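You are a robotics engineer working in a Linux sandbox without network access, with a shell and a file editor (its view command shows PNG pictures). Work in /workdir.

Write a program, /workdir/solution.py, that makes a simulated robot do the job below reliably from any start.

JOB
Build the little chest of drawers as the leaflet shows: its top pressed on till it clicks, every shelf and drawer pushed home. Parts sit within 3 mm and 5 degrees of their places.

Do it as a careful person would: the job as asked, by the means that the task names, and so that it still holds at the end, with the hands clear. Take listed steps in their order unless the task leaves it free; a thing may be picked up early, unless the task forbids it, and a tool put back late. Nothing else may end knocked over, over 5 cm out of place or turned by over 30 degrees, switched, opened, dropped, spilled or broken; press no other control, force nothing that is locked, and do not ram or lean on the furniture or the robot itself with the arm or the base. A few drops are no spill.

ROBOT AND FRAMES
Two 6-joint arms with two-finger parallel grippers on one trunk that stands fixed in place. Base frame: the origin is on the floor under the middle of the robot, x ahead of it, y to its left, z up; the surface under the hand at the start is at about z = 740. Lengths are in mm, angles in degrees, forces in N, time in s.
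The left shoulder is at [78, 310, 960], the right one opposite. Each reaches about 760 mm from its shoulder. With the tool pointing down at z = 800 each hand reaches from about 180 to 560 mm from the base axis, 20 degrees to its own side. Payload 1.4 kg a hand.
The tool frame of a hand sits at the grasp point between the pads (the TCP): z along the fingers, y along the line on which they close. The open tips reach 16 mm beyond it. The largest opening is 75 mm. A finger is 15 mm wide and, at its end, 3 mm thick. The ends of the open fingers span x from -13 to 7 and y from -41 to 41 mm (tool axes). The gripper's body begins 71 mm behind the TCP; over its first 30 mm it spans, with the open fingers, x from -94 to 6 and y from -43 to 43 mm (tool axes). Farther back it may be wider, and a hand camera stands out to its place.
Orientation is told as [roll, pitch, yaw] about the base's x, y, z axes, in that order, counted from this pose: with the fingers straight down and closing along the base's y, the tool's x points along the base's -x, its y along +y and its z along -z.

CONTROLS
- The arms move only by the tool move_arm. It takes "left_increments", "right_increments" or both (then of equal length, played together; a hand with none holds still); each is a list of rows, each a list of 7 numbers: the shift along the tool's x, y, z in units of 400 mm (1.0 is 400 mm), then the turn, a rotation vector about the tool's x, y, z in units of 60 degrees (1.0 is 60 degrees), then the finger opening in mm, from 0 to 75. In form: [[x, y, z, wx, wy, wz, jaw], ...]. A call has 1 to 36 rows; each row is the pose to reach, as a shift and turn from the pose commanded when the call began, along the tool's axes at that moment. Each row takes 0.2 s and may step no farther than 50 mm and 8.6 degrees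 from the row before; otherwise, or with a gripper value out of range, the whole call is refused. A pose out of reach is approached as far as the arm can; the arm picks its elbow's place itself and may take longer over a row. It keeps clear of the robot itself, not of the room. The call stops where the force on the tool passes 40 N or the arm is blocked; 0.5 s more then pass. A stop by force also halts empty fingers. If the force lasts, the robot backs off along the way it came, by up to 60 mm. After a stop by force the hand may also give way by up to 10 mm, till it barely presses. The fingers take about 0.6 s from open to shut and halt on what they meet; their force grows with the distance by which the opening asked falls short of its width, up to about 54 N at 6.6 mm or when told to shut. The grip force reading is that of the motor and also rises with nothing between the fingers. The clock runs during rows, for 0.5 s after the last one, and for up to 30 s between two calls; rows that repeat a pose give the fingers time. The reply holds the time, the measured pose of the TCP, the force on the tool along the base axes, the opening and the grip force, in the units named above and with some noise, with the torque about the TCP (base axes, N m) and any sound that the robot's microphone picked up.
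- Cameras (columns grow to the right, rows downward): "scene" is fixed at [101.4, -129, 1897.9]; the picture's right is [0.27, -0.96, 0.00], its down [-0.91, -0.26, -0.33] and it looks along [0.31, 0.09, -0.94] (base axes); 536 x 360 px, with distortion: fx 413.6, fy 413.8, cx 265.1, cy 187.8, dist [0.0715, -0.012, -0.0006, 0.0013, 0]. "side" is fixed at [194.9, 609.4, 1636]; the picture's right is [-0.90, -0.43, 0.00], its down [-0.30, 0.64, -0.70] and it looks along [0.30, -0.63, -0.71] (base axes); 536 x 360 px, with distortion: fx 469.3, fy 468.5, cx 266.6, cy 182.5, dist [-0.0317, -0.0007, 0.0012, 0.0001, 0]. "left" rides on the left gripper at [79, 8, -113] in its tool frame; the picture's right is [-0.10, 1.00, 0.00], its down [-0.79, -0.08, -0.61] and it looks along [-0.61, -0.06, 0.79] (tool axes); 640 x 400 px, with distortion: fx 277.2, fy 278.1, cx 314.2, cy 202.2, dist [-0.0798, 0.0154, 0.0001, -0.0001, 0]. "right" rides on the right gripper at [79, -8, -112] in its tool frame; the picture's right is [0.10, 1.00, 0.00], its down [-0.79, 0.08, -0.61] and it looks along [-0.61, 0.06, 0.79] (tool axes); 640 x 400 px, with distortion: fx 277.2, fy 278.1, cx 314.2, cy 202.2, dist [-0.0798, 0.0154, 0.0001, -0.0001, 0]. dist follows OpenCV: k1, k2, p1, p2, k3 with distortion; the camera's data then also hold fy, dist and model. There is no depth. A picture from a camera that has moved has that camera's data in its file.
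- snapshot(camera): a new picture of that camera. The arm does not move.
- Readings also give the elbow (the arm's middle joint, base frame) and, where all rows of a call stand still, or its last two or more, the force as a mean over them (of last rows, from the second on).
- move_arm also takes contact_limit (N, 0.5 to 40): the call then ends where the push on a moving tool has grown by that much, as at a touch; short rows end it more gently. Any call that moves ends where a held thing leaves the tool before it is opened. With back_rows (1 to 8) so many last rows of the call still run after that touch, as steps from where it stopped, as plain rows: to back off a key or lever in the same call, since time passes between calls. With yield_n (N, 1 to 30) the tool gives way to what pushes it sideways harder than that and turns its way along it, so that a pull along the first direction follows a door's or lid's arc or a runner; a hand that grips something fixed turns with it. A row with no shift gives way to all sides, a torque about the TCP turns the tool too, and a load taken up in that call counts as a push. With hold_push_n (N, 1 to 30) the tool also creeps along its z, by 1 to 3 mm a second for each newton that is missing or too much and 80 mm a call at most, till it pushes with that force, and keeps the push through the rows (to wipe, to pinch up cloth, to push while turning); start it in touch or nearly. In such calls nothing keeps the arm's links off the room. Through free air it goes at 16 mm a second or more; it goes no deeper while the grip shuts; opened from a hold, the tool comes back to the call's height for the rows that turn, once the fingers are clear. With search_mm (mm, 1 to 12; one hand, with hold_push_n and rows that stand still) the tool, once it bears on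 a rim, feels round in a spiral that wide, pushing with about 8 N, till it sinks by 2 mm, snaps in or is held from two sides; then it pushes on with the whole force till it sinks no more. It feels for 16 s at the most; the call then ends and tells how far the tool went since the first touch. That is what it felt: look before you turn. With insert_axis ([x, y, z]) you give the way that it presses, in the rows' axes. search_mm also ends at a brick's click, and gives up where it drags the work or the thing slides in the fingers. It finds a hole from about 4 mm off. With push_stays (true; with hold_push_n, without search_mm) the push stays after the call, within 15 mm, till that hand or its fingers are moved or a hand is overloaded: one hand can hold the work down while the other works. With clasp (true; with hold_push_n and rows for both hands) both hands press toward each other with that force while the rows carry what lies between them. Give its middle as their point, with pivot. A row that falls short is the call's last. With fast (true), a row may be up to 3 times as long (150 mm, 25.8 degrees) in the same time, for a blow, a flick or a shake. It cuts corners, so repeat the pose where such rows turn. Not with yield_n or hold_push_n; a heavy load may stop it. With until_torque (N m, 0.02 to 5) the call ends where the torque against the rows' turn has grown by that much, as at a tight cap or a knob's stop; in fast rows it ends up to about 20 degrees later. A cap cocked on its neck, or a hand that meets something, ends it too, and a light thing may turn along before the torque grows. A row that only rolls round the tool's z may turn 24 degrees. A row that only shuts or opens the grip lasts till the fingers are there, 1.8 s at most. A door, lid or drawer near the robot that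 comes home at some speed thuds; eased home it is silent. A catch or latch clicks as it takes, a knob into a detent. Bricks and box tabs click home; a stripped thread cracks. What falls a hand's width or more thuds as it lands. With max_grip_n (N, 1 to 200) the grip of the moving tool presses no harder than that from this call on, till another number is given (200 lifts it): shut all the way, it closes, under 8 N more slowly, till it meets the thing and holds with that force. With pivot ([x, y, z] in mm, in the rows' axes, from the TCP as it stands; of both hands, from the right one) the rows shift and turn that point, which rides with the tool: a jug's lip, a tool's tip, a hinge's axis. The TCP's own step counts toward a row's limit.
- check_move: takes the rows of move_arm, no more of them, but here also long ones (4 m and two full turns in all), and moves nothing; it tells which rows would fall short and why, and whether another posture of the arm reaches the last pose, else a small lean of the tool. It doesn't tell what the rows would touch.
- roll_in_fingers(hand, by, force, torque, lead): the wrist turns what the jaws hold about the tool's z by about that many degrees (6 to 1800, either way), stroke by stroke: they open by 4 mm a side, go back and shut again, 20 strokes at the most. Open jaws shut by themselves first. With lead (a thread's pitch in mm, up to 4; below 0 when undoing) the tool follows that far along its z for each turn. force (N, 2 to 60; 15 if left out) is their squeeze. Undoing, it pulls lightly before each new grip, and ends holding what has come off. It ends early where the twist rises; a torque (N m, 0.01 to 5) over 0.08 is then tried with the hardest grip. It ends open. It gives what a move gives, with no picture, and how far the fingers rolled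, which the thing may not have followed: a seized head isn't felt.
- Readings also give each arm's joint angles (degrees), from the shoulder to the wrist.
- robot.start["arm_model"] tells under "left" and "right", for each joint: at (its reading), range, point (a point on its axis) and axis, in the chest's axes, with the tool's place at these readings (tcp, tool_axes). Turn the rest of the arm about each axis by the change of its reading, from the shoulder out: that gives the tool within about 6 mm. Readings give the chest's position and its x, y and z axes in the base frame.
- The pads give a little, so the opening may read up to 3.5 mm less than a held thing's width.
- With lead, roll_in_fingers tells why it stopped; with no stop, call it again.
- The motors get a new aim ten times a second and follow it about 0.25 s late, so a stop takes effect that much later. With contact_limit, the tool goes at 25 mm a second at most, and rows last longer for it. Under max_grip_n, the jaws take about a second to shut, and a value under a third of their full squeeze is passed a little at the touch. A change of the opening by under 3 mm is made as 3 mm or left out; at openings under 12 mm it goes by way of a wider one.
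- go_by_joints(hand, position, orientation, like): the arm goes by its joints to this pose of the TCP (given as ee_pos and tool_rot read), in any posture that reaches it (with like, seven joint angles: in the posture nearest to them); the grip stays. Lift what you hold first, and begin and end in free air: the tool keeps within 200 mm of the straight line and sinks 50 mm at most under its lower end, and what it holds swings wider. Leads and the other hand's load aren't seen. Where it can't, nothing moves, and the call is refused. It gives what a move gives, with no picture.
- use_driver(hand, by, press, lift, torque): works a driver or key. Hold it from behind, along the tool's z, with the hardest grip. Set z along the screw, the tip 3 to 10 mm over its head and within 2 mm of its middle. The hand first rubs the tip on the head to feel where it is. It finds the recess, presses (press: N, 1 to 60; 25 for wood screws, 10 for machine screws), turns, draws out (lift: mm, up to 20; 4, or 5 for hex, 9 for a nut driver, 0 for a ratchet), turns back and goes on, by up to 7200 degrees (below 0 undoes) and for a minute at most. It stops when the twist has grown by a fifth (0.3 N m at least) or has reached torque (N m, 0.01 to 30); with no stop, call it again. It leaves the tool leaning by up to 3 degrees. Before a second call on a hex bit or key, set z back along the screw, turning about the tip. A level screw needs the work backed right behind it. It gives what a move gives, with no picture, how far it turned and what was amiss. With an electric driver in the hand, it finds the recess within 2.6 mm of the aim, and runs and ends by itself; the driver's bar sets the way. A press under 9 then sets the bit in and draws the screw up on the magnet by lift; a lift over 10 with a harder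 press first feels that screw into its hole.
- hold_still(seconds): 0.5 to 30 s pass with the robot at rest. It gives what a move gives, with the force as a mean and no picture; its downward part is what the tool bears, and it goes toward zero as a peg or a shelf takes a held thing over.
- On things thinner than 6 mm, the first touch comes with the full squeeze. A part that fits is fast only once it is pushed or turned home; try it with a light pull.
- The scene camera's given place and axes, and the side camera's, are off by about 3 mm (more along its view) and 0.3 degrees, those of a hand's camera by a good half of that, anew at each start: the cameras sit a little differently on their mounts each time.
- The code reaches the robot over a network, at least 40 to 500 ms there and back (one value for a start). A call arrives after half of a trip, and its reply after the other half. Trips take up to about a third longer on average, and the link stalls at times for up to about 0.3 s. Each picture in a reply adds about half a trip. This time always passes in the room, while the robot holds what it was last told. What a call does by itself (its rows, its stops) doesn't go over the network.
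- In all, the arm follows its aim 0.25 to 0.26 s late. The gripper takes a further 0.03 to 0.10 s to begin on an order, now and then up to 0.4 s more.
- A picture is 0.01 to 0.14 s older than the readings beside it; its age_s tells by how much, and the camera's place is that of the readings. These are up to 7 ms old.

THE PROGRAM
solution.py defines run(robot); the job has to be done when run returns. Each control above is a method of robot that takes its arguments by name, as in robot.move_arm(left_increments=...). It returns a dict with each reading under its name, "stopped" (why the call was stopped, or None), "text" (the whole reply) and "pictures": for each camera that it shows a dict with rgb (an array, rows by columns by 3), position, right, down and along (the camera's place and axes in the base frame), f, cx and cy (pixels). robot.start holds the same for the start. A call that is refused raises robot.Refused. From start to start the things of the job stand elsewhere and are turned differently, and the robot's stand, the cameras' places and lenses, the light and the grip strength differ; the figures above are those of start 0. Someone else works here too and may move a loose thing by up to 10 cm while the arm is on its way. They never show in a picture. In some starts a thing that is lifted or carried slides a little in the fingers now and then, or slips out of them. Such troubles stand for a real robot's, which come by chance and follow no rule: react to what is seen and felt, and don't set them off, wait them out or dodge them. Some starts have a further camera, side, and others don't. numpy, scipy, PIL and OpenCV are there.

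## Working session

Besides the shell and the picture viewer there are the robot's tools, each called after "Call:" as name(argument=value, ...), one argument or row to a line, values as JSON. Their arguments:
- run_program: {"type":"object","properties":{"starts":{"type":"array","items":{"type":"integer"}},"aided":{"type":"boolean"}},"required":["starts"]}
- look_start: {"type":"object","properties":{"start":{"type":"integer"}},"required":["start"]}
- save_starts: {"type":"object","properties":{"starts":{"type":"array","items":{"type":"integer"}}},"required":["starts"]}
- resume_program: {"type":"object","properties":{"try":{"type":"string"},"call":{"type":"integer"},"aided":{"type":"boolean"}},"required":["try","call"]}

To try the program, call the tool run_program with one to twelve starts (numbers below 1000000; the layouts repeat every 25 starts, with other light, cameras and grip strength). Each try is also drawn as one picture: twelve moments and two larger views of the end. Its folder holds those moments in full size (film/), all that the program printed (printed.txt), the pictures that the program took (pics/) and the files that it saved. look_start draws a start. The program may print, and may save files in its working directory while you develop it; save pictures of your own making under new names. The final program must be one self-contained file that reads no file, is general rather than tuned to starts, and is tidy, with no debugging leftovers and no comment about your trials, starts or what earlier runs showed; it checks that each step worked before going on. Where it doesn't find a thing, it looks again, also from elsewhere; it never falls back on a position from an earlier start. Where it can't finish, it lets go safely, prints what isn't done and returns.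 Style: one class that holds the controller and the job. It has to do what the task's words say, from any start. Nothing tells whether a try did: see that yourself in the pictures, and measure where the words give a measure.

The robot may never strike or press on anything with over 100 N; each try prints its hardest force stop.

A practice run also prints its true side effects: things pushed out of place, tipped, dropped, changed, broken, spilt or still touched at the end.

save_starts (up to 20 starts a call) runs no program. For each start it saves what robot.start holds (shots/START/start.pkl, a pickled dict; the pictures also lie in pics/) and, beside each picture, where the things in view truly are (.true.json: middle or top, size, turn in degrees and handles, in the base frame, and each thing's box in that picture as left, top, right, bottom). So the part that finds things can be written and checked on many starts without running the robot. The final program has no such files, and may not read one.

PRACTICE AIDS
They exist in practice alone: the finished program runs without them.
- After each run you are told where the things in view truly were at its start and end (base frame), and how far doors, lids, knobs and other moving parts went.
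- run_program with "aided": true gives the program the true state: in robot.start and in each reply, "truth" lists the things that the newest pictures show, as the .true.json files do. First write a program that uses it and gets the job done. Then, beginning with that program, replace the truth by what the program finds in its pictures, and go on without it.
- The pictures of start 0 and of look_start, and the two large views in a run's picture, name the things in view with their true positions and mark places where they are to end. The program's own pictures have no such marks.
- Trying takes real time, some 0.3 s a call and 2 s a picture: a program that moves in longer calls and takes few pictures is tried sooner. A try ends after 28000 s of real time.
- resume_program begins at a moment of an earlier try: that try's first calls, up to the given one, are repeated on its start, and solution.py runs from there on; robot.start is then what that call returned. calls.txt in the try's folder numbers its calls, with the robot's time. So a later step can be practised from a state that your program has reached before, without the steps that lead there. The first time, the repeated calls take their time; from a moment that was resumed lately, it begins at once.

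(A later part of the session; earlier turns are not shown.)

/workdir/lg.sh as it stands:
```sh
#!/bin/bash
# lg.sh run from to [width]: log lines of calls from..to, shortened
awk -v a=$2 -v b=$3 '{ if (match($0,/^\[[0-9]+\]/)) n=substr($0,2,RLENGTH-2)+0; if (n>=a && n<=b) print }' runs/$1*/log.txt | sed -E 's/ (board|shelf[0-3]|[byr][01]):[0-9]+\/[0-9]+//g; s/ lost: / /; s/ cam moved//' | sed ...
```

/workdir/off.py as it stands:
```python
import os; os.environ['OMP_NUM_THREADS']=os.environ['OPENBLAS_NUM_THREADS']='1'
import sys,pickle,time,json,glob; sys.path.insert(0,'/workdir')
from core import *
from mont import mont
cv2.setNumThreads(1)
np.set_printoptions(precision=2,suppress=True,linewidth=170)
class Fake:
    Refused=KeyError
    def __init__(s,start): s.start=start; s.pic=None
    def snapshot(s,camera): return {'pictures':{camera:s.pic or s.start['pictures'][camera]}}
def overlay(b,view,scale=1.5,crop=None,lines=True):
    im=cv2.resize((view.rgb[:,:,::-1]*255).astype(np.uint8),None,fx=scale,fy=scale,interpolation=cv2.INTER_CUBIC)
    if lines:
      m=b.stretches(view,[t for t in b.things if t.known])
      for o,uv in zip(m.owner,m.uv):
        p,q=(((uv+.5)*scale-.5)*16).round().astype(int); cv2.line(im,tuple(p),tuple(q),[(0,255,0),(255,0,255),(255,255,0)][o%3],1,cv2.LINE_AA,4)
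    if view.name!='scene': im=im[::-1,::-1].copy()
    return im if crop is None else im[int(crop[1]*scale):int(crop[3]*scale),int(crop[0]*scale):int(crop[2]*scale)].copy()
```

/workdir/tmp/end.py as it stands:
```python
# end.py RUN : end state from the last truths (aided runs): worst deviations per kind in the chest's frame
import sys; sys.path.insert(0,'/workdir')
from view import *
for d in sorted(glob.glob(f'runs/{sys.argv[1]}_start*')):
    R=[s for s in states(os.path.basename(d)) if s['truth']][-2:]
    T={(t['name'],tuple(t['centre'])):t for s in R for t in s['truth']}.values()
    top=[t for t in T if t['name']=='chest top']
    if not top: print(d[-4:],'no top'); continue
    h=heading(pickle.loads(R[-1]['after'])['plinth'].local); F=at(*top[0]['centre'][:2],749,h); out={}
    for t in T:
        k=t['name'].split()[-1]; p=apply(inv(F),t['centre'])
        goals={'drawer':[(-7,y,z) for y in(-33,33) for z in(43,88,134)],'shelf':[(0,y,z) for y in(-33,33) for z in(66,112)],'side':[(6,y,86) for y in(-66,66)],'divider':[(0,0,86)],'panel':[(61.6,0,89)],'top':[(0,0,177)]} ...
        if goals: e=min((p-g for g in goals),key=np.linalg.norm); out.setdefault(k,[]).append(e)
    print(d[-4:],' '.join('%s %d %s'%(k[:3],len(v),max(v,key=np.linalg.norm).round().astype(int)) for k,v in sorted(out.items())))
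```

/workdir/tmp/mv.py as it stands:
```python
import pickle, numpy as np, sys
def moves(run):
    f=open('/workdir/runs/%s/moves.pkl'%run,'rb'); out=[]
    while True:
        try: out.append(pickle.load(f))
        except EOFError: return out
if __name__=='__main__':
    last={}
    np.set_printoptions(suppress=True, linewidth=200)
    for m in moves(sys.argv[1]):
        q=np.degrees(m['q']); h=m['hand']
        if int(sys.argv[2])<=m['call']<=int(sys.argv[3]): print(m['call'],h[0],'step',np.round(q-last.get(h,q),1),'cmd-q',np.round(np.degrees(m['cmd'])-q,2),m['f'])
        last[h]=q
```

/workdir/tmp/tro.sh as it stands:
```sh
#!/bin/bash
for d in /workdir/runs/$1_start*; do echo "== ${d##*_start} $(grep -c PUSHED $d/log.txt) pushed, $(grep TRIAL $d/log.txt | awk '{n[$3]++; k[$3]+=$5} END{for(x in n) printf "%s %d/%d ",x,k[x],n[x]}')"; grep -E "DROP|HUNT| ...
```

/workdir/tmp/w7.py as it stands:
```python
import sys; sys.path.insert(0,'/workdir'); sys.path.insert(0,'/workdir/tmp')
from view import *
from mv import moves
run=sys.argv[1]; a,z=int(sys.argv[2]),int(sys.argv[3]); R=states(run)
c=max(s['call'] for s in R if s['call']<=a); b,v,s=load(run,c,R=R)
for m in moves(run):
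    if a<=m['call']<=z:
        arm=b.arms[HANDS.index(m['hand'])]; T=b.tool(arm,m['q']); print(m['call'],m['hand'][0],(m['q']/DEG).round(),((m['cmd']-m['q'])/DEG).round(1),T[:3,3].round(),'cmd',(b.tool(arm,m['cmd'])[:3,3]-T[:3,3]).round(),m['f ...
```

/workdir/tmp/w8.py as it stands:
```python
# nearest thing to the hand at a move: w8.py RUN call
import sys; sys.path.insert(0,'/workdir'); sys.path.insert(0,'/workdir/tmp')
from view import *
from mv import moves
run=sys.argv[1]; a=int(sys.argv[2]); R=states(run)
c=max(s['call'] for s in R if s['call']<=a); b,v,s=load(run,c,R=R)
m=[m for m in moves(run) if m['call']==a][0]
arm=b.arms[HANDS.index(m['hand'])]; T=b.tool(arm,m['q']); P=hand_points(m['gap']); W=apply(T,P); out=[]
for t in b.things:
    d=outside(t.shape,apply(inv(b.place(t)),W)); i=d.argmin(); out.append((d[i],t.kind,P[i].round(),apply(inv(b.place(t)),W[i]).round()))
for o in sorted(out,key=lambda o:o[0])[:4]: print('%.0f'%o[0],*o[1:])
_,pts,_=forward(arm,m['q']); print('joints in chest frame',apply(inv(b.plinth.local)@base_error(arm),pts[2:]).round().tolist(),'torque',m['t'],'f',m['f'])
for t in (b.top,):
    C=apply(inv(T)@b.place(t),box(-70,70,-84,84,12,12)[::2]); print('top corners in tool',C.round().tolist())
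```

Call:
run_program(
  starts=[2150,2151,2153,2156,2158,2160,2163,2165,2167,2168],
  aided=true,
)

```text
start 2150: the program ran to its end; ended at 1672 s after 787 calls; force stops 0; side effects: none; picture: runs/034_start2150/film.png
truly, at the start (base frame, mm): chest side middle [556.0, 228.0, 833.0], turned -90.0 degrees; chest divider middle [550.0, 184.0, 833.0], turned -90.0 degrees; chest side middle [556.0, 140.0, 833.0], turned -90.0 degrees; chest back panel middle [550.0, 267.0, 820.0], turned 0.0 degrees; chest shelf middle [375.0, 250.0, 761.0], turned -90.0 degrees; chest shelf middle [375.0, 164.0, 761.0], turned -90.0 degrees; chest shelf middle [375.0, 78.0, 761.0], turned -90.0 degrees; chest shelf middle [375.0, -8.0, 761.0], turned -90.0 degrees; blue screw drawer middle [439.0, -551.0, 768.0], turned 160.0 degrees; blue screw drawer middle [542.0, -310.0, 768.0], turned -90.0 degrees; yellow screw drawer middle [381.0, -281.0, 768.0], turned -16.0 degrees; yellow screw drawer middle [552.0, -557.0, 768.0], turned -156.0 degrees; red screw drawer middle [543.0, -395.0, 768.0], turned -90.0 degrees; red screw drawer middle [383.0, -395.0, 768.0], turned -90.0 degrees; chest top middle [545.0, 27.0, 771.0], turned 0.0 degrees; hinge box middle [360.0, -785.0, 748.0], turned -6.0 degrees
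truly, at the end (base frame, mm): chest side middle [591.0, -77.0, 835.0], turned -136.0 degrees; chest divider middle [539.0, -118.0, 835.0], turned -137.0 degrees; chest side middle [495.0, -168.0, 835.0], turned -137.0 degrees; chest back panel middle [582.0, -163.0, 838.0], turned -137.0 degrees; chest shelf middle [564.0, -97.0, 861.0], turned -136.0 degrees; chest shelf middle [515.0, -141.0, 861.0], turned -136.0 degrees; chest shelf middle [563.0, -97.0, 815.0], turned -137.0 degrees; chest shelf middle [516.0, -142.0, 815.0], turned -137.0 degrees; blue screw drawer middle [559.0, -91.0, 792.0], turned -136.0 degrees; blue screw drawer middle [511.0, -136.0, 792.0], turned -136.0 degrees; yellow screw drawer middle [511.0, -137.0, 837.0], turned -137.0 degrees; yellow screw drawer middle [559.0, -91.0, 837.0], turned -136.0 degrees; red screw drawer middle [559.0, -91.0, 883.0], turned -137.0 degrees; red screw drawer middle [511.0, -137.0, 883.0], turned -137.0 degrees; chest top middle [539.0, -118.0, 926.0], turned 44.0 degrees

start 2151: the program ran to its end; ended at 1838 s after 769 calls; force stops 0; side effects: none; picture: runs/034_start2151/film.png
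truly, at the start (base frame, mm): chest side middle [556.0, 278.0, 833.0], turned -90.0 degrees; chest divider middle [550.0, 234.0, 833.0], turned -90.0 degrees; chest side middle [556.0, 190.0, 833.0], turned -90.0 degrees; chest back panel middle [550.0, 317.0, 820.0], turned 0.0 degrees; chest shelf middle [375.0, 300.0, 761.0], turned -90.0 degrees; chest shelf middle [375.0, 214.0, 761.0], turned -90.0 degrees; chest shelf middle [375.0, 128.0, 761.0], turned -90.0 degrees; chest shelf middle [375.0, 42.0, 761.0], turned -90.0 degrees; blue screw drawer middle [304.0, -359.0, 768.0], turned 165.0 degrees; blue screw drawer middle [542.0, -260.0, 768.0], turned -90.0 degrees; yellow screw drawer middle [373.0, -141.0, 768.0], turned -104.0 degrees; yellow screw drawer middle [523.0, -501.0, 768.0], turned 157.0 degrees; red screw drawer middle [568.0, -357.0, 768.0], turned -75.0 degrees; red screw drawer middle [407.0, -281.0, 768.0], turned 175.0 degrees; chest top middle [545.0, 77.0, 771.0], turned 0.0 degrees; chest parts board middle [465.0, -100.0, 755.0], turned -90.0 degrees
truly, at the end (base frame, mm): chest side middle [585.0, -11.0, 835.0], turned -135.0 degrees; chest divider middle [535.0, -54.0, 835.0], turned -135.0 degrees; chest side middle [492.0, -105.0, 835.0], turned -135.0 degrees; chest back panel middle [579.0, -98.0, 838.0], turned -135.0 degrees; chest shelf middle [559.0, -31.0, 861.0], turned -135.0 degrees; chest shelf middle [512.0, -78.0, 861.0], turned -135.0 degrees; chest shelf middle [559.0, -31.0, 815.0], turned -134.0 degrees; chest shelf middle [512.0, -77.0, 815.0], turned -135.0 degrees; blue screw drawer middle [554.0, -26.0, 792.0], turned -135.0 degrees; blue screw drawer middle [508.0, -73.0, 792.0], turned -135.0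 degrees; yellow screw drawer middle [507.0, -73.0, 837.0], turned -135.0 degrees; yellow screw drawer middle [554.0, -26.0, 837.0], turned -135.0 degrees; red screw drawer middle [554.0, -26.0, 883.0], turned -135.0 degrees; red screw drawer middle [508.0, -73.0, 883.0], turned -135.0 degrees; chest top middle [534.0, -53.0, 926.0], turned 45.0 degrees; hinge box middle [360.0, -735.0, 748.0], turned -6.0 degrees

start 2153: the program ran to its end; ended at 1876 s after 817 calls; force stops 0; side effects: none; picture: runs/034_start2153/film.png
truly, at the start (base frame, mm): chest side middle [556.0, 278.0, 833.0], turned -90.0 degrees; chest divider middle [550.0, 234.0, 833.0], turned -90.0 degrees; chest side middle [556.0, 190.0, 833.0], turned -90.0 degrees; chest back panel middle [550.0, 317.0, 820.0], turned 0.0 degrees; chest shelf middle [375.0, 300.0, 761.0], turned -90.0 degrees; chest shelf middle [375.0, 214.0, 761.0], turned -90.0 degrees; chest shelf middle [375.0, 128.0, 761.0], turned -90.0 degrees; chest shelf middle [375.0, 42.0, 761.0], turned -90.0 degrees; blue screw drawer middle [383.0, -430.0, 768.0], turned -90.0 degrees; blue screw drawer middle [590.0, -281.0, 768.0], turned 108.0 degrees; yellow screw drawer middle [349.0, -501.0, 768.0], turned 91.0 degrees; yellow screw drawer middle [514.0, -478.0, 768.0], turned 174.0 degrees; red screw drawer middle [343.0, -217.0, 768.0], turned 179.0 degrees; red screw drawer middle [629.0, -458.0, 768.0], turned -87.0 degrees; chest top middle [545.0, 77.0, 771.0], turned 0.0 degrees; hinge box middle [360.0, -735.0, 748.0], turned -6.0 degrees
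truly, at the end (base frame, mm): chest side middle [587.0, -22.0, 835.0], turned -134.0 degrees; chest divider middle [537.0, -66.0, 835.0], turned -134.0 degrees; chest side middle [495.0, -117.0, 835.0], turned -134.0 degrees; chest back panel middle [582.0, -109.0, 838.0], turned -134.0 degrees; chest shelf middle [560.0, -43.0, 861.0], turned -134.0 degrees; chest shelf middle [515.0, -90.0, 861.0], turned -134.0 degrees; chest shelf middle [560.0, -43.0, 815.0], turned -134.0 degrees; chest shelf middle [514.0, -90.0, 815.0], turned -134.0 degrees; blue screw drawer middle [510.0, -85.0, 792.0], turned -134.0 degrees; blue screw drawer middle [556.0, -37.0, 792.0], turned -134.0 degrees; yellow screw drawer middle [555.0, -38.0, 837.0], turned -134.0 degrees; yellow screw drawer middle [509.0, -85.0, 837.0], turned -134.0 degrees; red screw drawer middle [556.0, -38.0, 883.0], turned -134.0 degrees; red screw drawer middle [509.0, -86.0, 883.0], turned -134.0 degrees; chest top middle [536.0, -66.0, 926.0], turned 46.0 degrees; hinge box middle [360.0, -735.0, 748.0], turned -6.0 degrees

start 2156: the program ran to its end; ended at 1907 s after 784 calls; force stops 0; side effects: none; picture: runs/034_start2156/film.png
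truly, at the start (base frame, mm): chest side middle [556.0, 278.0, 833.0], turned -90.0 degrees; chest divider middle [550.0, 234.0, 833.0], turned -90.0 degrees; chest side middle [556.0, 190.0, 833.0], turned -90.0 degrees; chest back panel middle [550.0, 317.0, 820.0], turned 0.0 degrees; chest shelf middle [375.0, 300.0, 761.0], turned -90.0 degrees; chest shelf middle [375.0, 214.0, 761.0], turned -90.0 degrees; chest shelf middle [375.0, 128.0, 761.0], turned -90.0 degrees; chest shelf middle [375.0, 42.0, 761.0], turned -90.0 degrees; blue screw drawer middle [373.0, -495.0, 768.0], turned -66.0 degrees; blue screw drawer middle [542.0, -260.0, 768.0], turned -90.0 degrees; yellow screw drawer middle [371.0, -150.0, 768.0], turned -80.0 degrees; yellow screw drawer middle [578.0, -454.0, 768.0], turned 125.0 degrees; red screw drawer middle [543.0, -345.0, 768.0], turned -90.0 degrees; red screw drawer middle [390.0, -302.0, 768.0], turned 50.0 degrees; chest top middle [545.0, 77.0, 771.0], turned 0.0 degrees; chest parts board middle [465.0, -100.0, 755.0], turned -90.0 degrees
truly, at the end (base frame, mm): chest side middle [594.0, -44.0, 835.0], turned -142.0 degrees; chest divider middle [538.0, -79.0, 835.0], turned -143.0 degrees; chest side middle [489.0, -124.0, 835.0], turned -143.0 degrees; chest back panel middle [576.0, -129.0, 838.0], turned -142.0 degrees; chest shelf middle [564.0, -61.0, 861.0], turned -143.0 degrees; chest shelf middle [512.0, -100.0, 861.0], turned -142.0 degrees; chest shelf middle [564.0, -60.0, 815.0], turned -142.0 degrees; chest shelf middle [513.0, -100.0, 815.0], turned -143.0 degrees; blue screw drawer middle [508.0, -95.0, 792.0], turned -142.0 degrees; blue screw drawer middle [560.0, -55.0, 792.0], turned -142.0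 degrees; yellow screw drawer middle [560.0, -55.0, 837.0], turned -143.0 degrees; yellow screw drawer middle [508.0, -95.0, 837.0], turned -142.0 degrees; red screw drawer middle [560.0, -55.0, 883.0], turned -142.0 degrees; red screw drawer middle [508.0, -95.0, 883.0], turned -142.0 degrees; chest top middle [538.0, -79.0, 926.0], turned 38.0 degrees; hinge box middle [360.0, -735.0, 748.0], turned -6.0 degrees

start 2158: the program ran to its end; ended at 1750 s after 853 calls; force stops 0; side effects: none; picture: runs/034_start2158/film.png
truly, at the start (base frame, mm): chest side middle [556.0, 178.0, 833.0], turned -90.0 degrees; chest divider middle [550.0, 134.0, 833.0], turned -90.0 degrees; chest side middle [556.0, 90.0, 833.0], turned -90.0 degrees; chest back panel middle [550.0, 217.0, 820.0], turned 0.0 degrees; chest shelf middle [375.0, 200.0, 761.0], turned -90.0 degrees; chest shelf middle [375.0, 114.0, 761.0], turned -90.0 degrees; chest shelf middle [375.0, 28.0, 761.0], turned -90.0 degrees; chest shelf middle [375.0, -58.0, 761.0], turned -90.0 degrees; blue screw drawer middle [339.0, -333.0, 768.0], turned -72.0 degrees; blue screw drawer middle [542.0, -360.0, 768.0], turned -90.0 degrees; yellow screw drawer middle [336.0, -178.0, 768.0], turned -94.0 degrees; yellow screw drawer middle [520.0, -602.0, 768.0], turned -147.0 degrees; red screw drawer middle [378.0, -615.0, 768.0], turned -73.0 degrees; red screw drawer middle [383.0, -445.0, 768.0], turned -90.0 degrees; chest top middle [545.0, -23.0, 771.0], turned 0.0 degrees; hinge box middle [360.0, -835.0, 748.0], turned -6.0 degrees
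truly, at the end (base frame, mm): chest side middle [586.0, -99.0, 835.0], turned -130.0 degrees; chest divider middle [539.0, -145.0, 835.0], turned -130.0 degrees; chest side middle [501.0, -200.0, 835.0], turned -130.0 degrees; chest back panel middle [587.0, -185.0, 838.0], turned -130.0 degrees; chest shelf middle [561.0, -121.0, 861.0], turned -130.0 degrees; chest shelf middle [518.0, -171.0, 861.0], turned -130.0 degrees; chest shelf middle [561.0, -121.0, 815.0], turned -130.0 degrees; chest shelf middle [518.0, -171.0, 815.0], turned -130.0 degrees; blue screw drawer middle [513.0, -167.0, 792.0], turned -130.0 degrees; blue screw drawer middle [555.0, -117.0, 792.0], turned -130.0 degrees; yellow screw drawer middle [555.0, -117.0, 837.0], turned -130.0 degrees; yellow screw drawer middle [513.0, -167.0, 837.0], turned -130.0 degrees; red screw drawer middle [556.0, -116.0, 883.0], turned -130.0 degrees; red screw drawer middle [513.0, -167.0, 883.0], turned -130.0 degrees; chest top middle [539.0, -145.0, 926.0], turned 50.0 degrees

start 2160: the program ran to its end; ended at 1878 s after 925 calls; force stops 0; side effects: none; picture: runs/034_start2160/film.png
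truly, at the start (base frame, mm): chest side middle [506.0, 328.0, 833.0], turned -90.0 degrees; chest divider middle [500.0, 284.0, 833.0], turned -90.0 degrees; chest side middle [506.0, 240.0, 833.0], turned -90.0 degrees; chest back panel middle [500.0, 367.0, 820.0], turned 0.0 degrees; chest shelf middle [325.0, 350.0, 761.0], turned -90.0 degrees; chest shelf middle [325.0, 264.0, 761.0], turned -90.0 degrees; chest shelf middle [325.0, 178.0, 761.0], turned -90.0 degrees; chest shelf middle [325.0, 92.0, 761.0], turned -90.0 degrees; blue screw drawer middle [344.0, -460.0, 768.0], turned 33.0 degrees; blue screw drawer middle [492.0, -210.0, 768.0], turned -90.0 degrees; yellow screw drawer middle [319.0, -163.0, 768.0], turned 17.0 degrees; yellow screw drawer middle [564.0, -418.0, 768.0], turned -41.0 degrees; red screw drawer middle [493.0, -295.0, 768.0], turned -90.0 degrees; red screw drawer middle [323.0, -295.0, 768.0], turned -102.0 degrees; chest top middle [495.0, 127.0, 771.0], turned 0.0 degrees; chest plinth middle [480.0, -60.0, 761.0], turned -90.0 degrees
truly, at the end (base frame, mm): chest side middle [564.0, -35.0, 835.0], turned -138.0 degrees; chest divider middle [511.0, -75.0, 835.0], turned -138.0 degrees; chest side middle [466.0, -123.0, 835.0], turned -138.0 degrees; chest back panel middle [553.0, -121.0, 838.0], turned -138.0 degrees; chest shelf middle [536.0, -54.0, 861.0], turned -138.0 degrees; chest shelf middle [487.0, -97.0, 861.0], turned -138.0 degrees; chest shelf middle [536.0, -54.0, 815.0], turned -138.0 degrees; chest shelf middle [487.0, -98.0, 815.0], turned -138.0 degrees; blue screw drawer middle [532.0, -48.0, 792.0], turned -138.0 degrees; blue screw drawer middle [483.0, -92.0, 792.0], turned -138.0 degrees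; yellow screw drawer middle [532.0, -48.0, 837.0], turned -138.0 degrees; yellow screw drawer middle [483.0, -92.0, 837.0], turned -138.0 degrees; red screw drawer middle [483.0, -92.0, 883.0], turned -138.0 degrees; red screw drawer middle [533.0, -48.0, 883.0], turned -138.0 degrees; chest top middle [511.0, -74.0, 926.0], turned 42.0 degrees; hinge box middle [310.0, -685.0, 748.0], turned -6.0 degrees

start 2163: the program ran to its end; ended at 1809 s after 827 calls; force stops 0; side effects: none; picture: runs/034_start2163/film.png
truly, at the start (base frame, mm): chest side middle [556.0, 178.0, 833.0], turned -90.0 degrees; chest divider middle [550.0, 134.0, 833.0], turned -90.0 degrees; chest side middle [556.0, 90.0, 833.0], turned -90.0 degrees; chest back panel middle [550.0, 217.0, 820.0], turned 0.0 degrees; chest shelf middle [375.0, 200.0, 761.0], turned -90.0 degrees; chest shelf middle [375.0, 114.0, 761.0], turned -90.0 degrees; chest shelf middle [375.0, 28.0, 761.0], turned -90.0 degrees; chest shelf middle [375.0, -58.0, 761.0], turned -90.0 degrees; blue screw drawer middle [323.0, -558.0, 768.0], turned -141.0 degrees; blue screw drawer middle [542.0, -360.0, 768.0], turned -90.0 degrees; yellow screw drawer middle [353.0, -193.0, 768.0], turned 49.0 degrees; yellow screw drawer middle [554.0, -606.0, 768.0], turned -21.0 degrees; red screw drawer middle [543.0, -445.0, 768.0], turned -90.0 degrees; red screw drawer middle [383.0, -445.0, 768.0], turned -90.0 degrees; chest top middle [545.0, -23.0, 771.0], turned 0.0 degrees; chest parts board middle [465.0, -200.0, 755.0], turned -90.0 degrees
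truly, at the end (base frame, mm): chest side middle [586.0, -113.0, 835.0], turned -132.0 degrees; chest divider middle [536.0, -157.0, 835.0], turned -133.0 degrees; chest side middle [496.0, -210.0, 835.0], turned -133.0 degrees; chest back panel middle [583.0, -199.0, 838.0], turned -133.0 degrees; chest shelf middle [560.0, -134.0, 861.0], turned -132.0 degrees; chest shelf middle [516.0, -182.0, 861.0], turned -133.0 degrees; chest shelf middle [560.0, -134.0, 815.0], turned -133.0 degrees; chest shelf middle [515.0, -182.0, 815.0], turned -133.0 degrees; blue screw drawer middle [555.0, -129.0, 792.0], turned -132.0 degrees; blue screw drawer middle [510.0, -178.0, 792.0], turned -133.0 degrees; yellow screw drawer middle [555.0, -129.0, 837.0], turned -133.0 degrees; yellow screw drawer middle [510.0, -178.0, 837.0], turned -133.0 degrees; red screw drawer middle [510.0, -178.0, 883.0], turned -133.0 degrees; red screw drawer middle [555.0, -129.0, 883.0], turned -133.0 degrees; chest top middle [536.0, -157.0, 926.0], turned 47.0 degrees

start 2165: the program ran to its end; ended at 2076 s after 985 calls; force stops 0; side effects: none; picture: runs/034_start2165/film.png
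truly, at the start (base frame, mm): chest side middle [556.0, 178.0, 833.0], turned -90.0 degrees; chest divider middle [550.0, 134.0, 833.0], turned -90.0 degrees; chest side middle [556.0, 90.0, 833.0], turned -90.0 degrees; chest back panel middle [550.0, 217.0, 820.0], turned 0.0 degrees; chest shelf middle [375.0, 200.0, 761.0], turned -90.0 degrees; chest shelf middle [375.0, 114.0, 761.0], turned -90.0 degrees; chest shelf middle [375.0, 28.0, 761.0], turned -90.0 degrees; chest shelf middle [375.0, -58.0, 761.0], turned -90.0 degrees; blue screw drawer middle [380.0, -626.0, 768.0], turned -91.0 degrees; blue screw drawer middle [542.0, -360.0, 768.0], turned -90.0 degrees; yellow screw drawer middle [346.0, -199.0, 768.0], turned -42.0 degrees; yellow screw drawer middle [618.0, -600.0, 768.0], turned 26.0 degrees; red screw drawer middle [543.0, -445.0, 768.0], turned -90.0 degrees; red screw drawer middle [337.0, -388.0, 768.0], turned 64.0 degrees; chest top middle [545.0, -23.0, 771.0], turned 0.0 degrees; chest parts board middle [465.0, -200.0, 755.0], turned -90.0 degrees
truly, at the end (base frame, mm): chest side middle [602.0, -122.0, 835.0], turned -131.0 degrees; chest divider middle [554.0, -168.0, 835.0], turned -131.0 degrees; chest side middle [515.0, -222.0, 835.0], turned -131.0 degrees; chest back panel middle [601.0, -209.0, 838.0], turned -131.0 degrees; chest shelf middle [576.0, -144.0, 861.0], turned -131.0 degrees; chest shelf middle [533.0, -193.0, 861.0], turned -131.0 degrees; chest shelf middle [576.0, -143.0, 815.0], turned -131.0 degrees; chest shelf middle [533.0, -193.0, 815.0], turned -131.0 degrees; blue screw drawer middle [570.0, -139.0, 792.0], turned -131.0 degrees; blue screw drawer middle [527.0, -189.0, 792.0], turned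 -131.0 degrees; yellow screw drawer middle [570.0, -139.0, 837.0], turned -131.0 degrees; yellow screw drawer middle [527.0, -189.0, 837.0], turned -131.0 degrees; red screw drawer middle [571.0, -139.0, 883.0], turned -131.0 degrees; red screw drawer middle [528.0, -189.0, 883.0], turned -131.0 degrees; chest top middle [554.0, -167.0, 926.0], turned 49.0 degrees

start 2167: the program ran to its end; ended at 1761 s after 806 calls; force stops 0; side effects: none; picture: runs/034_start2167/film.png
truly, at the start (base frame, mm): chest side middle [556.0, 178.0, 833.0], turned -90.0 degrees; chest divider middle [550.0, 134.0, 833.0], turned -90.0 degrees; chest side middle [556.0, 90.0, 833.0], turned -90.0 degrees; chest back panel middle [550.0, 217.0, 820.0], turned 0.0 degrees; chest shelf middle [375.0, 200.0, 761.0], turned -90.0 degrees; chest shelf middle [375.0, 114.0, 761.0], turned -90.0 degrees; chest shelf middle [375.0, 28.0, 761.0], turned -90.0 degrees; chest shelf middle [375.0, -58.0, 761.0], turned -90.0 degrees; blue screw drawer middle [570.0, -529.0, 768.0], turned -94.0 degrees; blue screw drawer middle [520.0, -403.0, 768.0], turned -31.0 degrees; yellow screw drawer middle [373.0, -190.0, 768.0], turned 39.0 degrees; yellow screw drawer middle [389.0, -619.0, 768.0], turned 76.0 degrees; red screw drawer middle [374.0, -364.0, 768.0], turned 93.0 degrees; red screw drawer middle [383.0, -445.0, 768.0], turned -90.0 degrees; chest top middle [545.0, -23.0, 771.0], turned 0.0 degrees; chest plinth middle [530.0, -210.0, 761.0], turned -90.0 degrees
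truly, at the end (base frame, mm): chest side middle [590.0, -115.0, 835.0], turned -136.0 degrees; chest divider middle [538.0, -157.0, 835.0], turned -136.0 degrees; chest side middle [495.0, -207.0, 835.0], turned -136.0 degrees; chest back panel middle [582.0, -201.0, 838.0], turned -136.0 degrees; chest shelf middle [562.0, -135.0, 861.0], turned -135.0 degrees; chest shelf middle [515.0, -180.0, 861.0], turned -136.0 degrees; chest shelf middle [562.0, -134.0, 815.0], turned -135.0 degrees; chest shelf middle [515.0, -180.0, 815.0], turned -136.0 degrees; blue screw drawer middle [510.0, -176.0, 792.0], turned -136.0 degrees; blue screw drawer middle [557.0, -129.0, 792.0], turned -135.0 degrees; yellow screw drawer middle [510.0, -176.0, 837.0], turned -136.0 degrees; yellow screw drawer middle [557.0, -130.0, 837.0], turned -135.0 degrees; red screw drawer middle [510.0, -176.0, 883.0], turned -136.0 degrees; red screw drawer middle [558.0, -130.0, 883.0], turned -136.0 degrees; chest top middle [538.0, -157.0, 926.0], turned 44.0 degrees

start 2168: the program ran to its end; ended at 1905 s after 895 calls; force stops 0; side effects: none; picture: runs/034_start2168/film.png
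truly, at the start (base frame, mm): chest side middle [506.0, 328.0, 833.0], turned -90.0 degrees; chest divider middle [500.0, 284.0, 833.0], turned -90.0 degrees; chest side middle [506.0, 240.0, 833.0], turned -90.0 degrees; chest back panel middle [500.0, 367.0, 820.0], turned 0.0 degrees; chest shelf middle [325.0, 350.0, 761.0], turned -90.0 degrees; chest shelf middle [325.0, 264.0, 761.0], turned -90.0 degrees; chest shelf middle [325.0, 178.0, 761.0], turned -90.0 degrees; chest shelf middle [325.0, 92.0, 761.0], turned -90.0 degrees; blue screw drawer middle [341.0, -430.0, 768.0], turned 9.0 degrees; blue screw drawer middle [493.0, -210.0, 768.0], turned -90.0 degrees; yellow screw drawer middle [278.0, -188.0, 768.0], turned 146.0 degrees; yellow screw drawer middle [538.0, -417.0, 768.0], turned 17.0 degrees; red screw drawer middle [493.0, -295.0, 768.0], turned -90.0 degrees; red screw drawer middle [238.0, -366.0, 766.0], turned -4.0 degrees; chest top middle [495.0, 127.0, 771.0], turned 0.0 degrees; chest plinth middle [480.0, -60.0, 761.0], turned -90.0 degrees
truly, at the end (base frame, mm): chest side middle [560.0, -25.0, 835.0], turned -135.0 degrees; chest divider middle [509.0, -67.0, 835.0], turned -135.0 degrees; chest side middle [467.0, -118.0, 835.0], turned -135.0 degrees; chest back panel middle [554.0, -111.0, 838.0], turned -135.0 degrees; chest shelf middle [533.0, -45.0, 861.0], turned -135.0 degrees; chest shelf middle [487.0, -91.0, 861.0], turned -135.0 degrees; chest shelf middle [534.0, -44.0, 815.0], turned -135.0 degrees; chest shelf middle [487.0, -91.0, 815.0], turned -135.0 degrees; blue screw drawer middle [529.0, -39.0, 792.0], turned -135.0 degrees; blue screw drawer middle [482.0, -86.0, 792.0], turned -135.0 degrees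; yellow screw drawer middle [529.0, -40.0, 837.0], turned -135.0 degrees; yellow screw drawer middle [482.0, -86.0, 837.0], turned -135.0 degrees; red screw drawer middle [482.0, -86.0, 883.0], turned -135.0 degrees; red screw drawer middle [529.0, -39.0, 883.0], turned -135.0 degrees; chest top middle [509.0, -67.0, 926.0], turned 45.0 degrees; hinge box middle [310.0, -685.0, 748.0], turned -6.0 degrees
```

```bash
cd /workdir; cp -r s s_034; python tmp/end.py 034; tmp/tro.sh 034 12 130 | grep -v "SLID\|FORCE"
```

```text
2150 div 1 [0 0 0] dra 6 [2 0 0] pan 1 [1 1 0] she 4 [2 0 0] sid 2 [1 0 0] top 1 [0 0 0]
2151 div 1 [1 0 0] dra 6 [3 0 0] pan 1 [2 0 0] she 4 [2 0 0] sid 2 [2 0 0] top 1 [0 0 0]
2153 div 1 [1 1 0] dra 6 [2 1 0] pan 1 [1 2 0] she 4 [2 1 0] sid 2 [-1  1  0] top 1 [0 0 0]
2156 div 1 [0 0 0] dra 6 [ 1 -1  0] pan 1 [1 0 0] she 4 [ 2 -1  0] sid 2 [0 0 0] top 1 [0 0 0]
2158 div 1 [0 0 0] dra 6 [ 1 -1  0] pan 1 [1 1 0] she 4 [1 0 0] sid 2 [ 1 -1  0] top 1 [0 0 0]
2160 div 1 [ 1 -1  0] dra 6 [2 1 0] pan 1 [1 0 0] she 4 [ 2 -1  0] sid 2 [ 0 -1  0] top 1 [0 0 0]
2163 div 1 [0 0 0] dra 6 [2 0 0] pan 1 [1 1 0] she 4 [2 1 0] sid 2 [1 0 0] top 1 [0 0 0]
2165 div 1 [ 1 -1  0] dra 6 [ 2 -1  0] pan 1 [ 1 -1  0] she 4 [ 1 -1  0] sid 2 [ 1 -1  0] top 1 [0 0 0]
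2167 div 1 [0 0 0] dra 6 [1 0 0] pan 1 [1 1 0] she 4 [1 0 0] sid 2 [0 1 0] top 1 [0 0 0]
2168 div 1 [0 0 0] dra 6 [2 0 0] pan 1 [1 1 0] she 4 [2 0 0] sid 2 [1 0 0] top 1 [0 0 0]
== 2150 10 pushed, Dr 2/2 B 1/1 S 4/4 T 1/1 Dy 2/2 U 3/3 Db 2/3 
== 2151 10 pushed, Dr 2/2 B 1/1 S 4/4 T 1/1 Dy 2/2 U 3/3 Db 2/2 
[410] blue drawer in the drawer is not where it was +
== 2153 10 pushed, Dr 2/2 B 1/1 S 4/4 T 1/1 Dy 2/2 U 3/3 Db 2/3 
[285] wood shelf in the shelf slipped
[297] HUNT shelf1 4 [468.5, 81.9, 756.9] 115.70 up [0.5, -1.1, -9.9] 6s
== 2156 10 pushed, Dr 2/2 B 1/1 S 4/4 T 1/1 Dy 2/2 U 3/3 Db 2/2 
== 2158 10 pushed, Dr 2/6 B 1/1 S 4/4 T 1/1 Dy 2/2 U 3/3 Db 2/2 
[43] top aside the top slipped
[54] HUNT top 4 [511.7, -34.2, 777.9] -91.30 up [0.1, -1.0, 10.0] 6s
[181] back down the back has slid in the fingers
== 2160 10 pushed, Dr 2/2 B 1/1 S 4/5 T 1/1 Dy 2/2 U 3/3 Db 2/3 
[865] red drawer in the right arm was stopped
== 2163 10 pushed, Dr 2/2 B 1/1 S 5/7 T 1/1 Dy 2/2 U 3/3 Db 2/2 
[526] blue drawer in the right arm was stopped
[587] yellow drawer in the right arm was stopped
== 2165 10 pushed, Dr 2/2 B 1/1 S 11/15 T 1/1 Dy 2/2 U 3/3 Db 2/2 
[111] divider the divider has slid in the fingers
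[356] wood shelf in the shelf does not go in
== 2167 10 pushed, Dr 2/2 B 1/1 S 4/4 T 1/1 Dy 2/2 U 3/3 Db 2/2 
== 2168 10 pushed, Dr 2/2 B 1/1 S 4/4 T 1/1 Dy 2/2 U 3/3 Db 2/2 
[43] top aside the top slipped
[54] HUNT top 4 [476.5, 129.8, 771.2] 90.08 up [-0.2, 0.0, 10.0] 6s
[80] set the plinth the plinth slipped
[96] HUNT plint 6 [499.3, -56.0, 761.2] 0.57 up [0.1, -0.0, 10.0] 9s
```

```bash
cd /workdir; ./lg.sh 034_start2160 862 866 330 | grep -v "look\|offset"; ./lg.sh 034_start2163 524 527 330 | grep -v "look\|offset";  ./lg.sh 034_start2163 585 588 330 | grep -v "look\|offset"; grep "TRIAL S\|FEDON shelf" runs/034_start2165/log.txt runs/034_start2163/log.txt | cut -d: -f2 | cut -c1-110; grep "TRIAL Dr\|FEDON r" runs/034_start2158/log.txt | cut -c1-110
```

```text
[862] settle r 1 err [0.1, -1.0, -0.7] [0.2, 0.0, -0.1]
[863] jaw r 0 51.70 58.50
[864] SETDOWN r r1 [-80.0, 165.0, 9.0] -44.73 [0.0, -0.0, 1.0]
[864] route r 3 [344.9, 116.0, 813.2] 0.6s
[865] TEXT ['right hand out of reach, approached as far as the arm can: row 24 (row 24: joint 6 at its end (1 is at the shoulder); short by 6.0 mm and 2.0 degrees)']
[865] TROUBLE slide a red drawer in the right arm was stopped
[866] SETDOWN r r1 [-80.0, 165.0, 9.0] -44.73 [0.0, -0.0, 1.0]
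[866] route r 2 [344.9, 116.0, 813.2] 0.4s
[524] jaw r 0 51.30 57.50
[525] SETDOWN r b1 [-90.0, 165.0, 9.0] -35.14 [-0.0, 0.0, 1.0]
[525] route r 6 [377.3, -33.5, 813.8] 2.1s
[526] TEXT ['right hand out of reach, approached as far as the arm can: row 30 (row 30: joint 6 at its end (1 is at the shoulder); short by 27.0 mm and 5.0 degrees)']
[526] TROUBLE slide a blue drawer in the right arm was stopped
[527] SETDOWN r b1 [-90.0, 165.0, 9.0] -35.14 [-0.0, 0.0, 1.0]
[527] route r 3 [377.3, -33.5, 813.8] 0.4s
[585] SETDOWN r y0 [-90.0, 165.0, 9.0] 34.86 [0.0, 0.0, 1.0]
[585] route r 6 [422.0, -1.2, 815.7] 1.0s
[587] TEXT ['right hand out of reach, approached as far as the arm can: row 8 (row 8: joint 6 at its end (1 is at the shoulder); short by 10.0 mm and 2.0 degrees)']
[587] TROUBLE slide a yellow drawer in the right arm was stopped
[588] SETDOWN r y0 [-90.0, 165.0, 9.0] 34.86 [0.0, 0.0, 1.0]
[588] route r 2 [422.0, -1.2, 815.7] 0.4s
[268] TRIAL S 0 1 14 [0.0, 0.0, 0.0] [1.7, -0.3, -0.1] [-0.1, 0.3, -0.4]
[271] FEDON shelf0 False [-76.8, 0.8, -1.3]
[282] TRIAL S 0 1 10 [0.0, 0.0, 0.0] [0.3, 0.4, -0.3] [-0.1, -0.1, 0.1]
[285] FEDON shelf0 False [-77.4, -0.2, -1.4]
[300] TRIAL S 0 1 14 [0.0, 0.0, 0.0] [2.9, 0.5, -0.3] [0.1, -0.3, 0.0]
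[303] FEDON shelf0 False [-77.3, 0.3, -0.8]
[319] TRIAL S 0 1 15 [0.0, 0.0, 0.0] [3.5, 0.4, -0.3] [0.1, -0.4, 0.2]
[322] FEDON shelf0 False [-78.0, -0.1, -1.1]
[341] TRIAL S 0 1 18 [0.0, 0.0, 0.0] [0.9, -0.4, -0.4] [0.1, -0.1, -0.2]
[344] FEDON shelf0 False [-76.0, 0.0, -1.1]
[352] TRIAL S 0 1 7 [0.0, 0.0, 0.0] [2.4, 0.5, -0.3] [-0.1, -0.1, 0.1]
[355] FEDON shelf0 False [-75.5, 0.5, -1.2]
[375] TRIAL S 0 1 14 [0.0, 0.0, 0.0] [0.3, -0.1, 0.0] [-0.1, 0.2, -0.2]
[378] FEDON shelf0 False [-74.5, -0.1, -0.4]
[390] TRIAL S 0 1 11 [0.0, 0.0, 0.0] [0.8, -0.2, 0.4] [-0.2, -0.2, -0.2]
[393] FEDON shelf0 True [-73.8, -0.8, -0.5]
[438] TRIAL S 0 0 11 [0.0, 0.0, 0.0] [-10.9, 0.0, -1.2] [-0.3, 2.2, -0.4]
[453] TRIAL S 0 1 14 [0.0, 0.0, 0.0] [0.1, 0.6, 0.4] [-0.1, -0.1, -0.0]
[456] FEDON shelf1 True [-76.2, 0.1, 0.1]
[496] TRIAL S 0 0 7 [0.0, 0.0, 0.0] [-15.0, -2.9, -10.6] [-0.6, 2.6, -4.1]
[508] TRIAL S 0 0 11 [0.0, 0.0, 0.0] [-15.0, -2.8, -10.8] [-0.2, 3.4, -1.5]
[520] TRIAL S 0 1 11 [0.0, 0.0, 0.0] [3.0, -0.1, -0.2] [0.0, -0.1, -0.3]
[523] FEDON shelf2 True [-55.8, 0.0, -0.9]
[562] TRIAL S 0 0 7 [0.0, 0.0, 0.0] [-15.6, -1.6, -17.2] [-0.1, 3.6, -0.5]
[574] TRIAL S 0 1 11 [0.0, 0.0, 0.0] [1.9, -0.3, -0.2] [-0.2, 0.1, -0.3]
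[577] FEDON shelf3 True [-54.6, 0.1, 0.0]
[250] TRIAL S 0 0 10 [0.0, 0.0, 0.0] [-15.0, -2.1, -7.8] [0.1, -0.5, -2.4]
[262] TRIAL S 0 1 11 [0.0, 0.0, 0.0] [2.2, 0.3, -0.0] [-0.0, -0.1, 0.0]
[265] FEDON shelf0 True [-91.6, -0.0, 0.8]
[315] TRIAL S 0 1 15 [0.0, 0.0, 0.0] [0.4, 0.2, 0.0] [-0.1, 0.2, 0.2]
[318] FEDON shelf1 False [-77.5, -0.1, 0.0]
[333] TRIAL S 0 1 14 [0.0, 0.0, 0.0] [-2.3, 0.8, 0.5] [-0.2, 0.5, 0.1]
[336] FEDON shelf1 True [-76.0, -0.1, 0.1]
[384] TRIAL S 0 1 15 [0.0, 0.0, 0.0] [0.4, 0.4, -0.0] [-0.2, -0.1, -0.0]
[387] FEDON shelf2 True [-55.5, -0.4, 0.5]
[425] TRIAL S 0 0 7 [0.0, 0.0, 0.0] [-15.5, -2.4, -8.3] [-0.2, 3.2, -0.2]
[433] TRIAL S 0 1 7 [0.0, 0.0, 0.0] [0.5, 0.5, 0.6] [-0.4, 0.2, 0.4]
[436] FEDON shelf3 True [-57.3, -0.2, 0.9]
[709] TRIAL Dr 0 1 11 [0.0, 0.0, 0.0] [2.2, -0.2, 2.5] [-0.3, -1.5, 0.0]
[712] FEDON r0 True [-45.0, -1.0, 2.9]
[768] TRIAL Dr 0 0 10 [0.0, 0.0, 0.0] [-2.4, 3.1, -2.2] [-0.2, 2.0, 1.6]
[780] TRIAL Dr 0 0 11 [0.0, 0.0, 0.0] [4.4, -0.1, 4.2] [-0.2, -2.1, -0.4]
[796] TRIAL Dr 0 0 15 [0.0, 0.0, 0.0] [2.7, 0.0, 3.0] [0.1, -1.7, -0.3]
[810] TRIAL Dr 0 0 13 [0.0, 0.0, 0.0] [2.3, -0.2, 4.0] [-0.1, -1.5, 0.1]
[826] TRIAL Dr 0 1 15 [0.0, 0.0, 0.0] [1.1, -0.4, 2.2] [-0.1, 0.4, -0.1]
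[829] FEDON r1 True [-44.9, -0.8, 1.9]
```

```bash
cd /workdir && python - <<'E'
import re,glob,numpy as np,collections
D=collections.defaultdict(list)
for f in sorted(glob.glob('runs/0[23]*/log.txt')):
    if int(f[5:8])<26: continue
    for l in open(f):
        m=re.match(r'\[(\d+)\] TRIAL (\w+) 0 (\d) \d+ \[.*?\] (\[.*?\]) (\[.*\])',l)
        if m: D[m[2]].append((int(m[3]),eval(m[4]),f[5:8]+'_'+f[14:18],m[1]))
for k,v in D.items():
    ok=np.array([x[1] for x in v if x[0]]); print(k,len(v),len(ok),'ok range',ok.min(0),ok.max(0))
    if k[0] in 'SD': print('   ',[(x[2],x[3],x[1]) for x in v if not x[0] and abs(x[1][0])<8])
E
grep -n "grip l shelf0" runs/034_start2165/log.txt | head -3 | cut -c1-150; ./lg.sh 034_start2165 268 272 170; PYTHONPATH=$PYTHONPATH:. python tmp/w7.py 034_start2165 268 272;  PYTHONPATH=$PYTHONPATH:. python tmp/w8.py 034_start2165 270
```

```text
U 194 172 ok range [-1.7 -2.2 -2.2] [ 1.9  1.5 11.2]
B 58 57 ok range [ 1.5 -1.6 -1.9] [4.2 2.  5.5]
T 57 57 ok range [-0.2 -0.9  1.3] [0.7 0.6 3.4]
S 261 236 ok range [-5.7 -1.2 -1. ] [3.6 1.4 2. ]
    []
Db 110 106 ok range [-3.3 -1.2 -1.2] [2.4 3.  2.4]
    [('033_2126', '621', [-0.5, -0.7, 3.2]), ('034_2150', '503', [-1.2, 0.4, 3.4]), ('034_2153', '480', [-1.7, 3.2, -0.5])]
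Dy 105 102 ok range [-2.6 -1.6 -0.2] [4.2 1.7 2.9]
    [('031_2109', '735', [2.4, -0.1, 3.1])]
Dr 105 100 ok range [-4.  -1.6 -1.1] [5.7 1.8 3. ]
    [('026_2004', '757', [5.6, -2.6, 4.5]), ('034_2158', '768', [-2.4, 3.1, -2.2]), ('034_2158', '780', [4.4, -0.1, 4.2]), ('034_2158', '796', [2.7, 0.0, 3.0]), ('034_2158', '810', [2.3, -0.2, 4.0])]
297:[241] grip l shelf0 w 60 1 [-55.0, 0.0, 13.0] [0.4, 0.0, -0.9] at [377.8, -65.0, 758.0] -0.03 up [0.0, -0.0, 1.0]
[268] look r  0.7 0.12 plint:38/74 top:68/60 right:59/50 divid:12/48 left:13/85 0.3s
[268]   support shelf0 0.62
[268]   offset shelf0 [[1.7, -0.3, -0.1]]
[268] TRIAL S 0 1 14 [0.0, 0.0, 0.0] [1.7, -0.3, -0.1] [-0.1, 0.3, -0.4]
[270] look l  0.9 0.20 plint:36/46 top:8/44 right:25/54 divid:17/55 left:19/73 0.1s
[271] look r  0.3 0.04 plint:40/66 top:63/57 right:59/53 divid:12/41 left:13/84 0.1s
[271]   support shelf0 0.43
[271]   offset shelf0 [-10.8, 0.8, -1.3]
[271] FEDON shelf0 False [-76.8, 0.8, -1.3]
[271]   offset shelf0 [-76.9, 0.3, 0.4]
269 l [47. 47. 75. 33. 90. 14.] [-0.   0.7 -1.  -2.  -0.1 -0.6] [411. -93. 828.] cmd [ 8. -9.  1.] [-4.5, 5.8, 0.7] room 10 wrist 40 body 125
272 l [48. 35. 97. 21. 90. 14.] [-0.  -0.5 -0.2 -0.2 -0.1 -0. ] [371. -59. 823.] cmd [ 2. -2.  5.] [-4.2, 5.3, -1.1] room 38 wrist 40 body 84Traceback (most recent call last):
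  File "/workdir/tmp/w8.py", line 7, in <module>
    m=[m for m in moves(run) if m['call']==a][0]
      ~~~~~~~~~~~~~~~~~~~~~~~~~~~~~~~~~~~~~~~^^^
IndexError: list index out of range
```

```bash
cd /workdir && PYTHONPATH=$PYTHONPATH:. python tmp/w8.py 034_start2165 269; python view.py 034_start2165 2 1.1 270 271; grep "FEDON shelf[01]" runs/03[014]*/log.txt | awk '{print $4, int(substr($5,2)/3)*3}' | sort | uniq -c | tr '\n' ';'
```

```text
-1 shelf [ -8. -29.  16.] [-20. -29.   4.]
10 top [-88.  29. -65.] [-80.  -3.  20.]
21 divider [-88.  29. -65.] [-79.  -2. 151.]
22 right side [-88. -29. -65.] [-80.   4. 151.]
joints in chest frame [[-433.0, 8.0, 396.0], [-194.0, -24.0, 321.0], [-127.0, -32.0, 272.0], [-147.0, -30.0, 223.0]] torque [-0.32, -0.27, 0.14] f [-4.5, 5.8, 0.7]
top corners in tool [[-94.0, -52.0, -53.0], [-93.0, 116.0, -53.0], [-220.0, -51.0, 7.0], [-220.0, 117.0, 7.0]]
      1 False -72;      8 False -75;      1 False -78;      1 True -57;     12 True -63;      2 True -66;      3 True -72;     11 True -75;      2 True -78;      2 True -87;     13 True -90;      9 True -93;      1 True -96;
```

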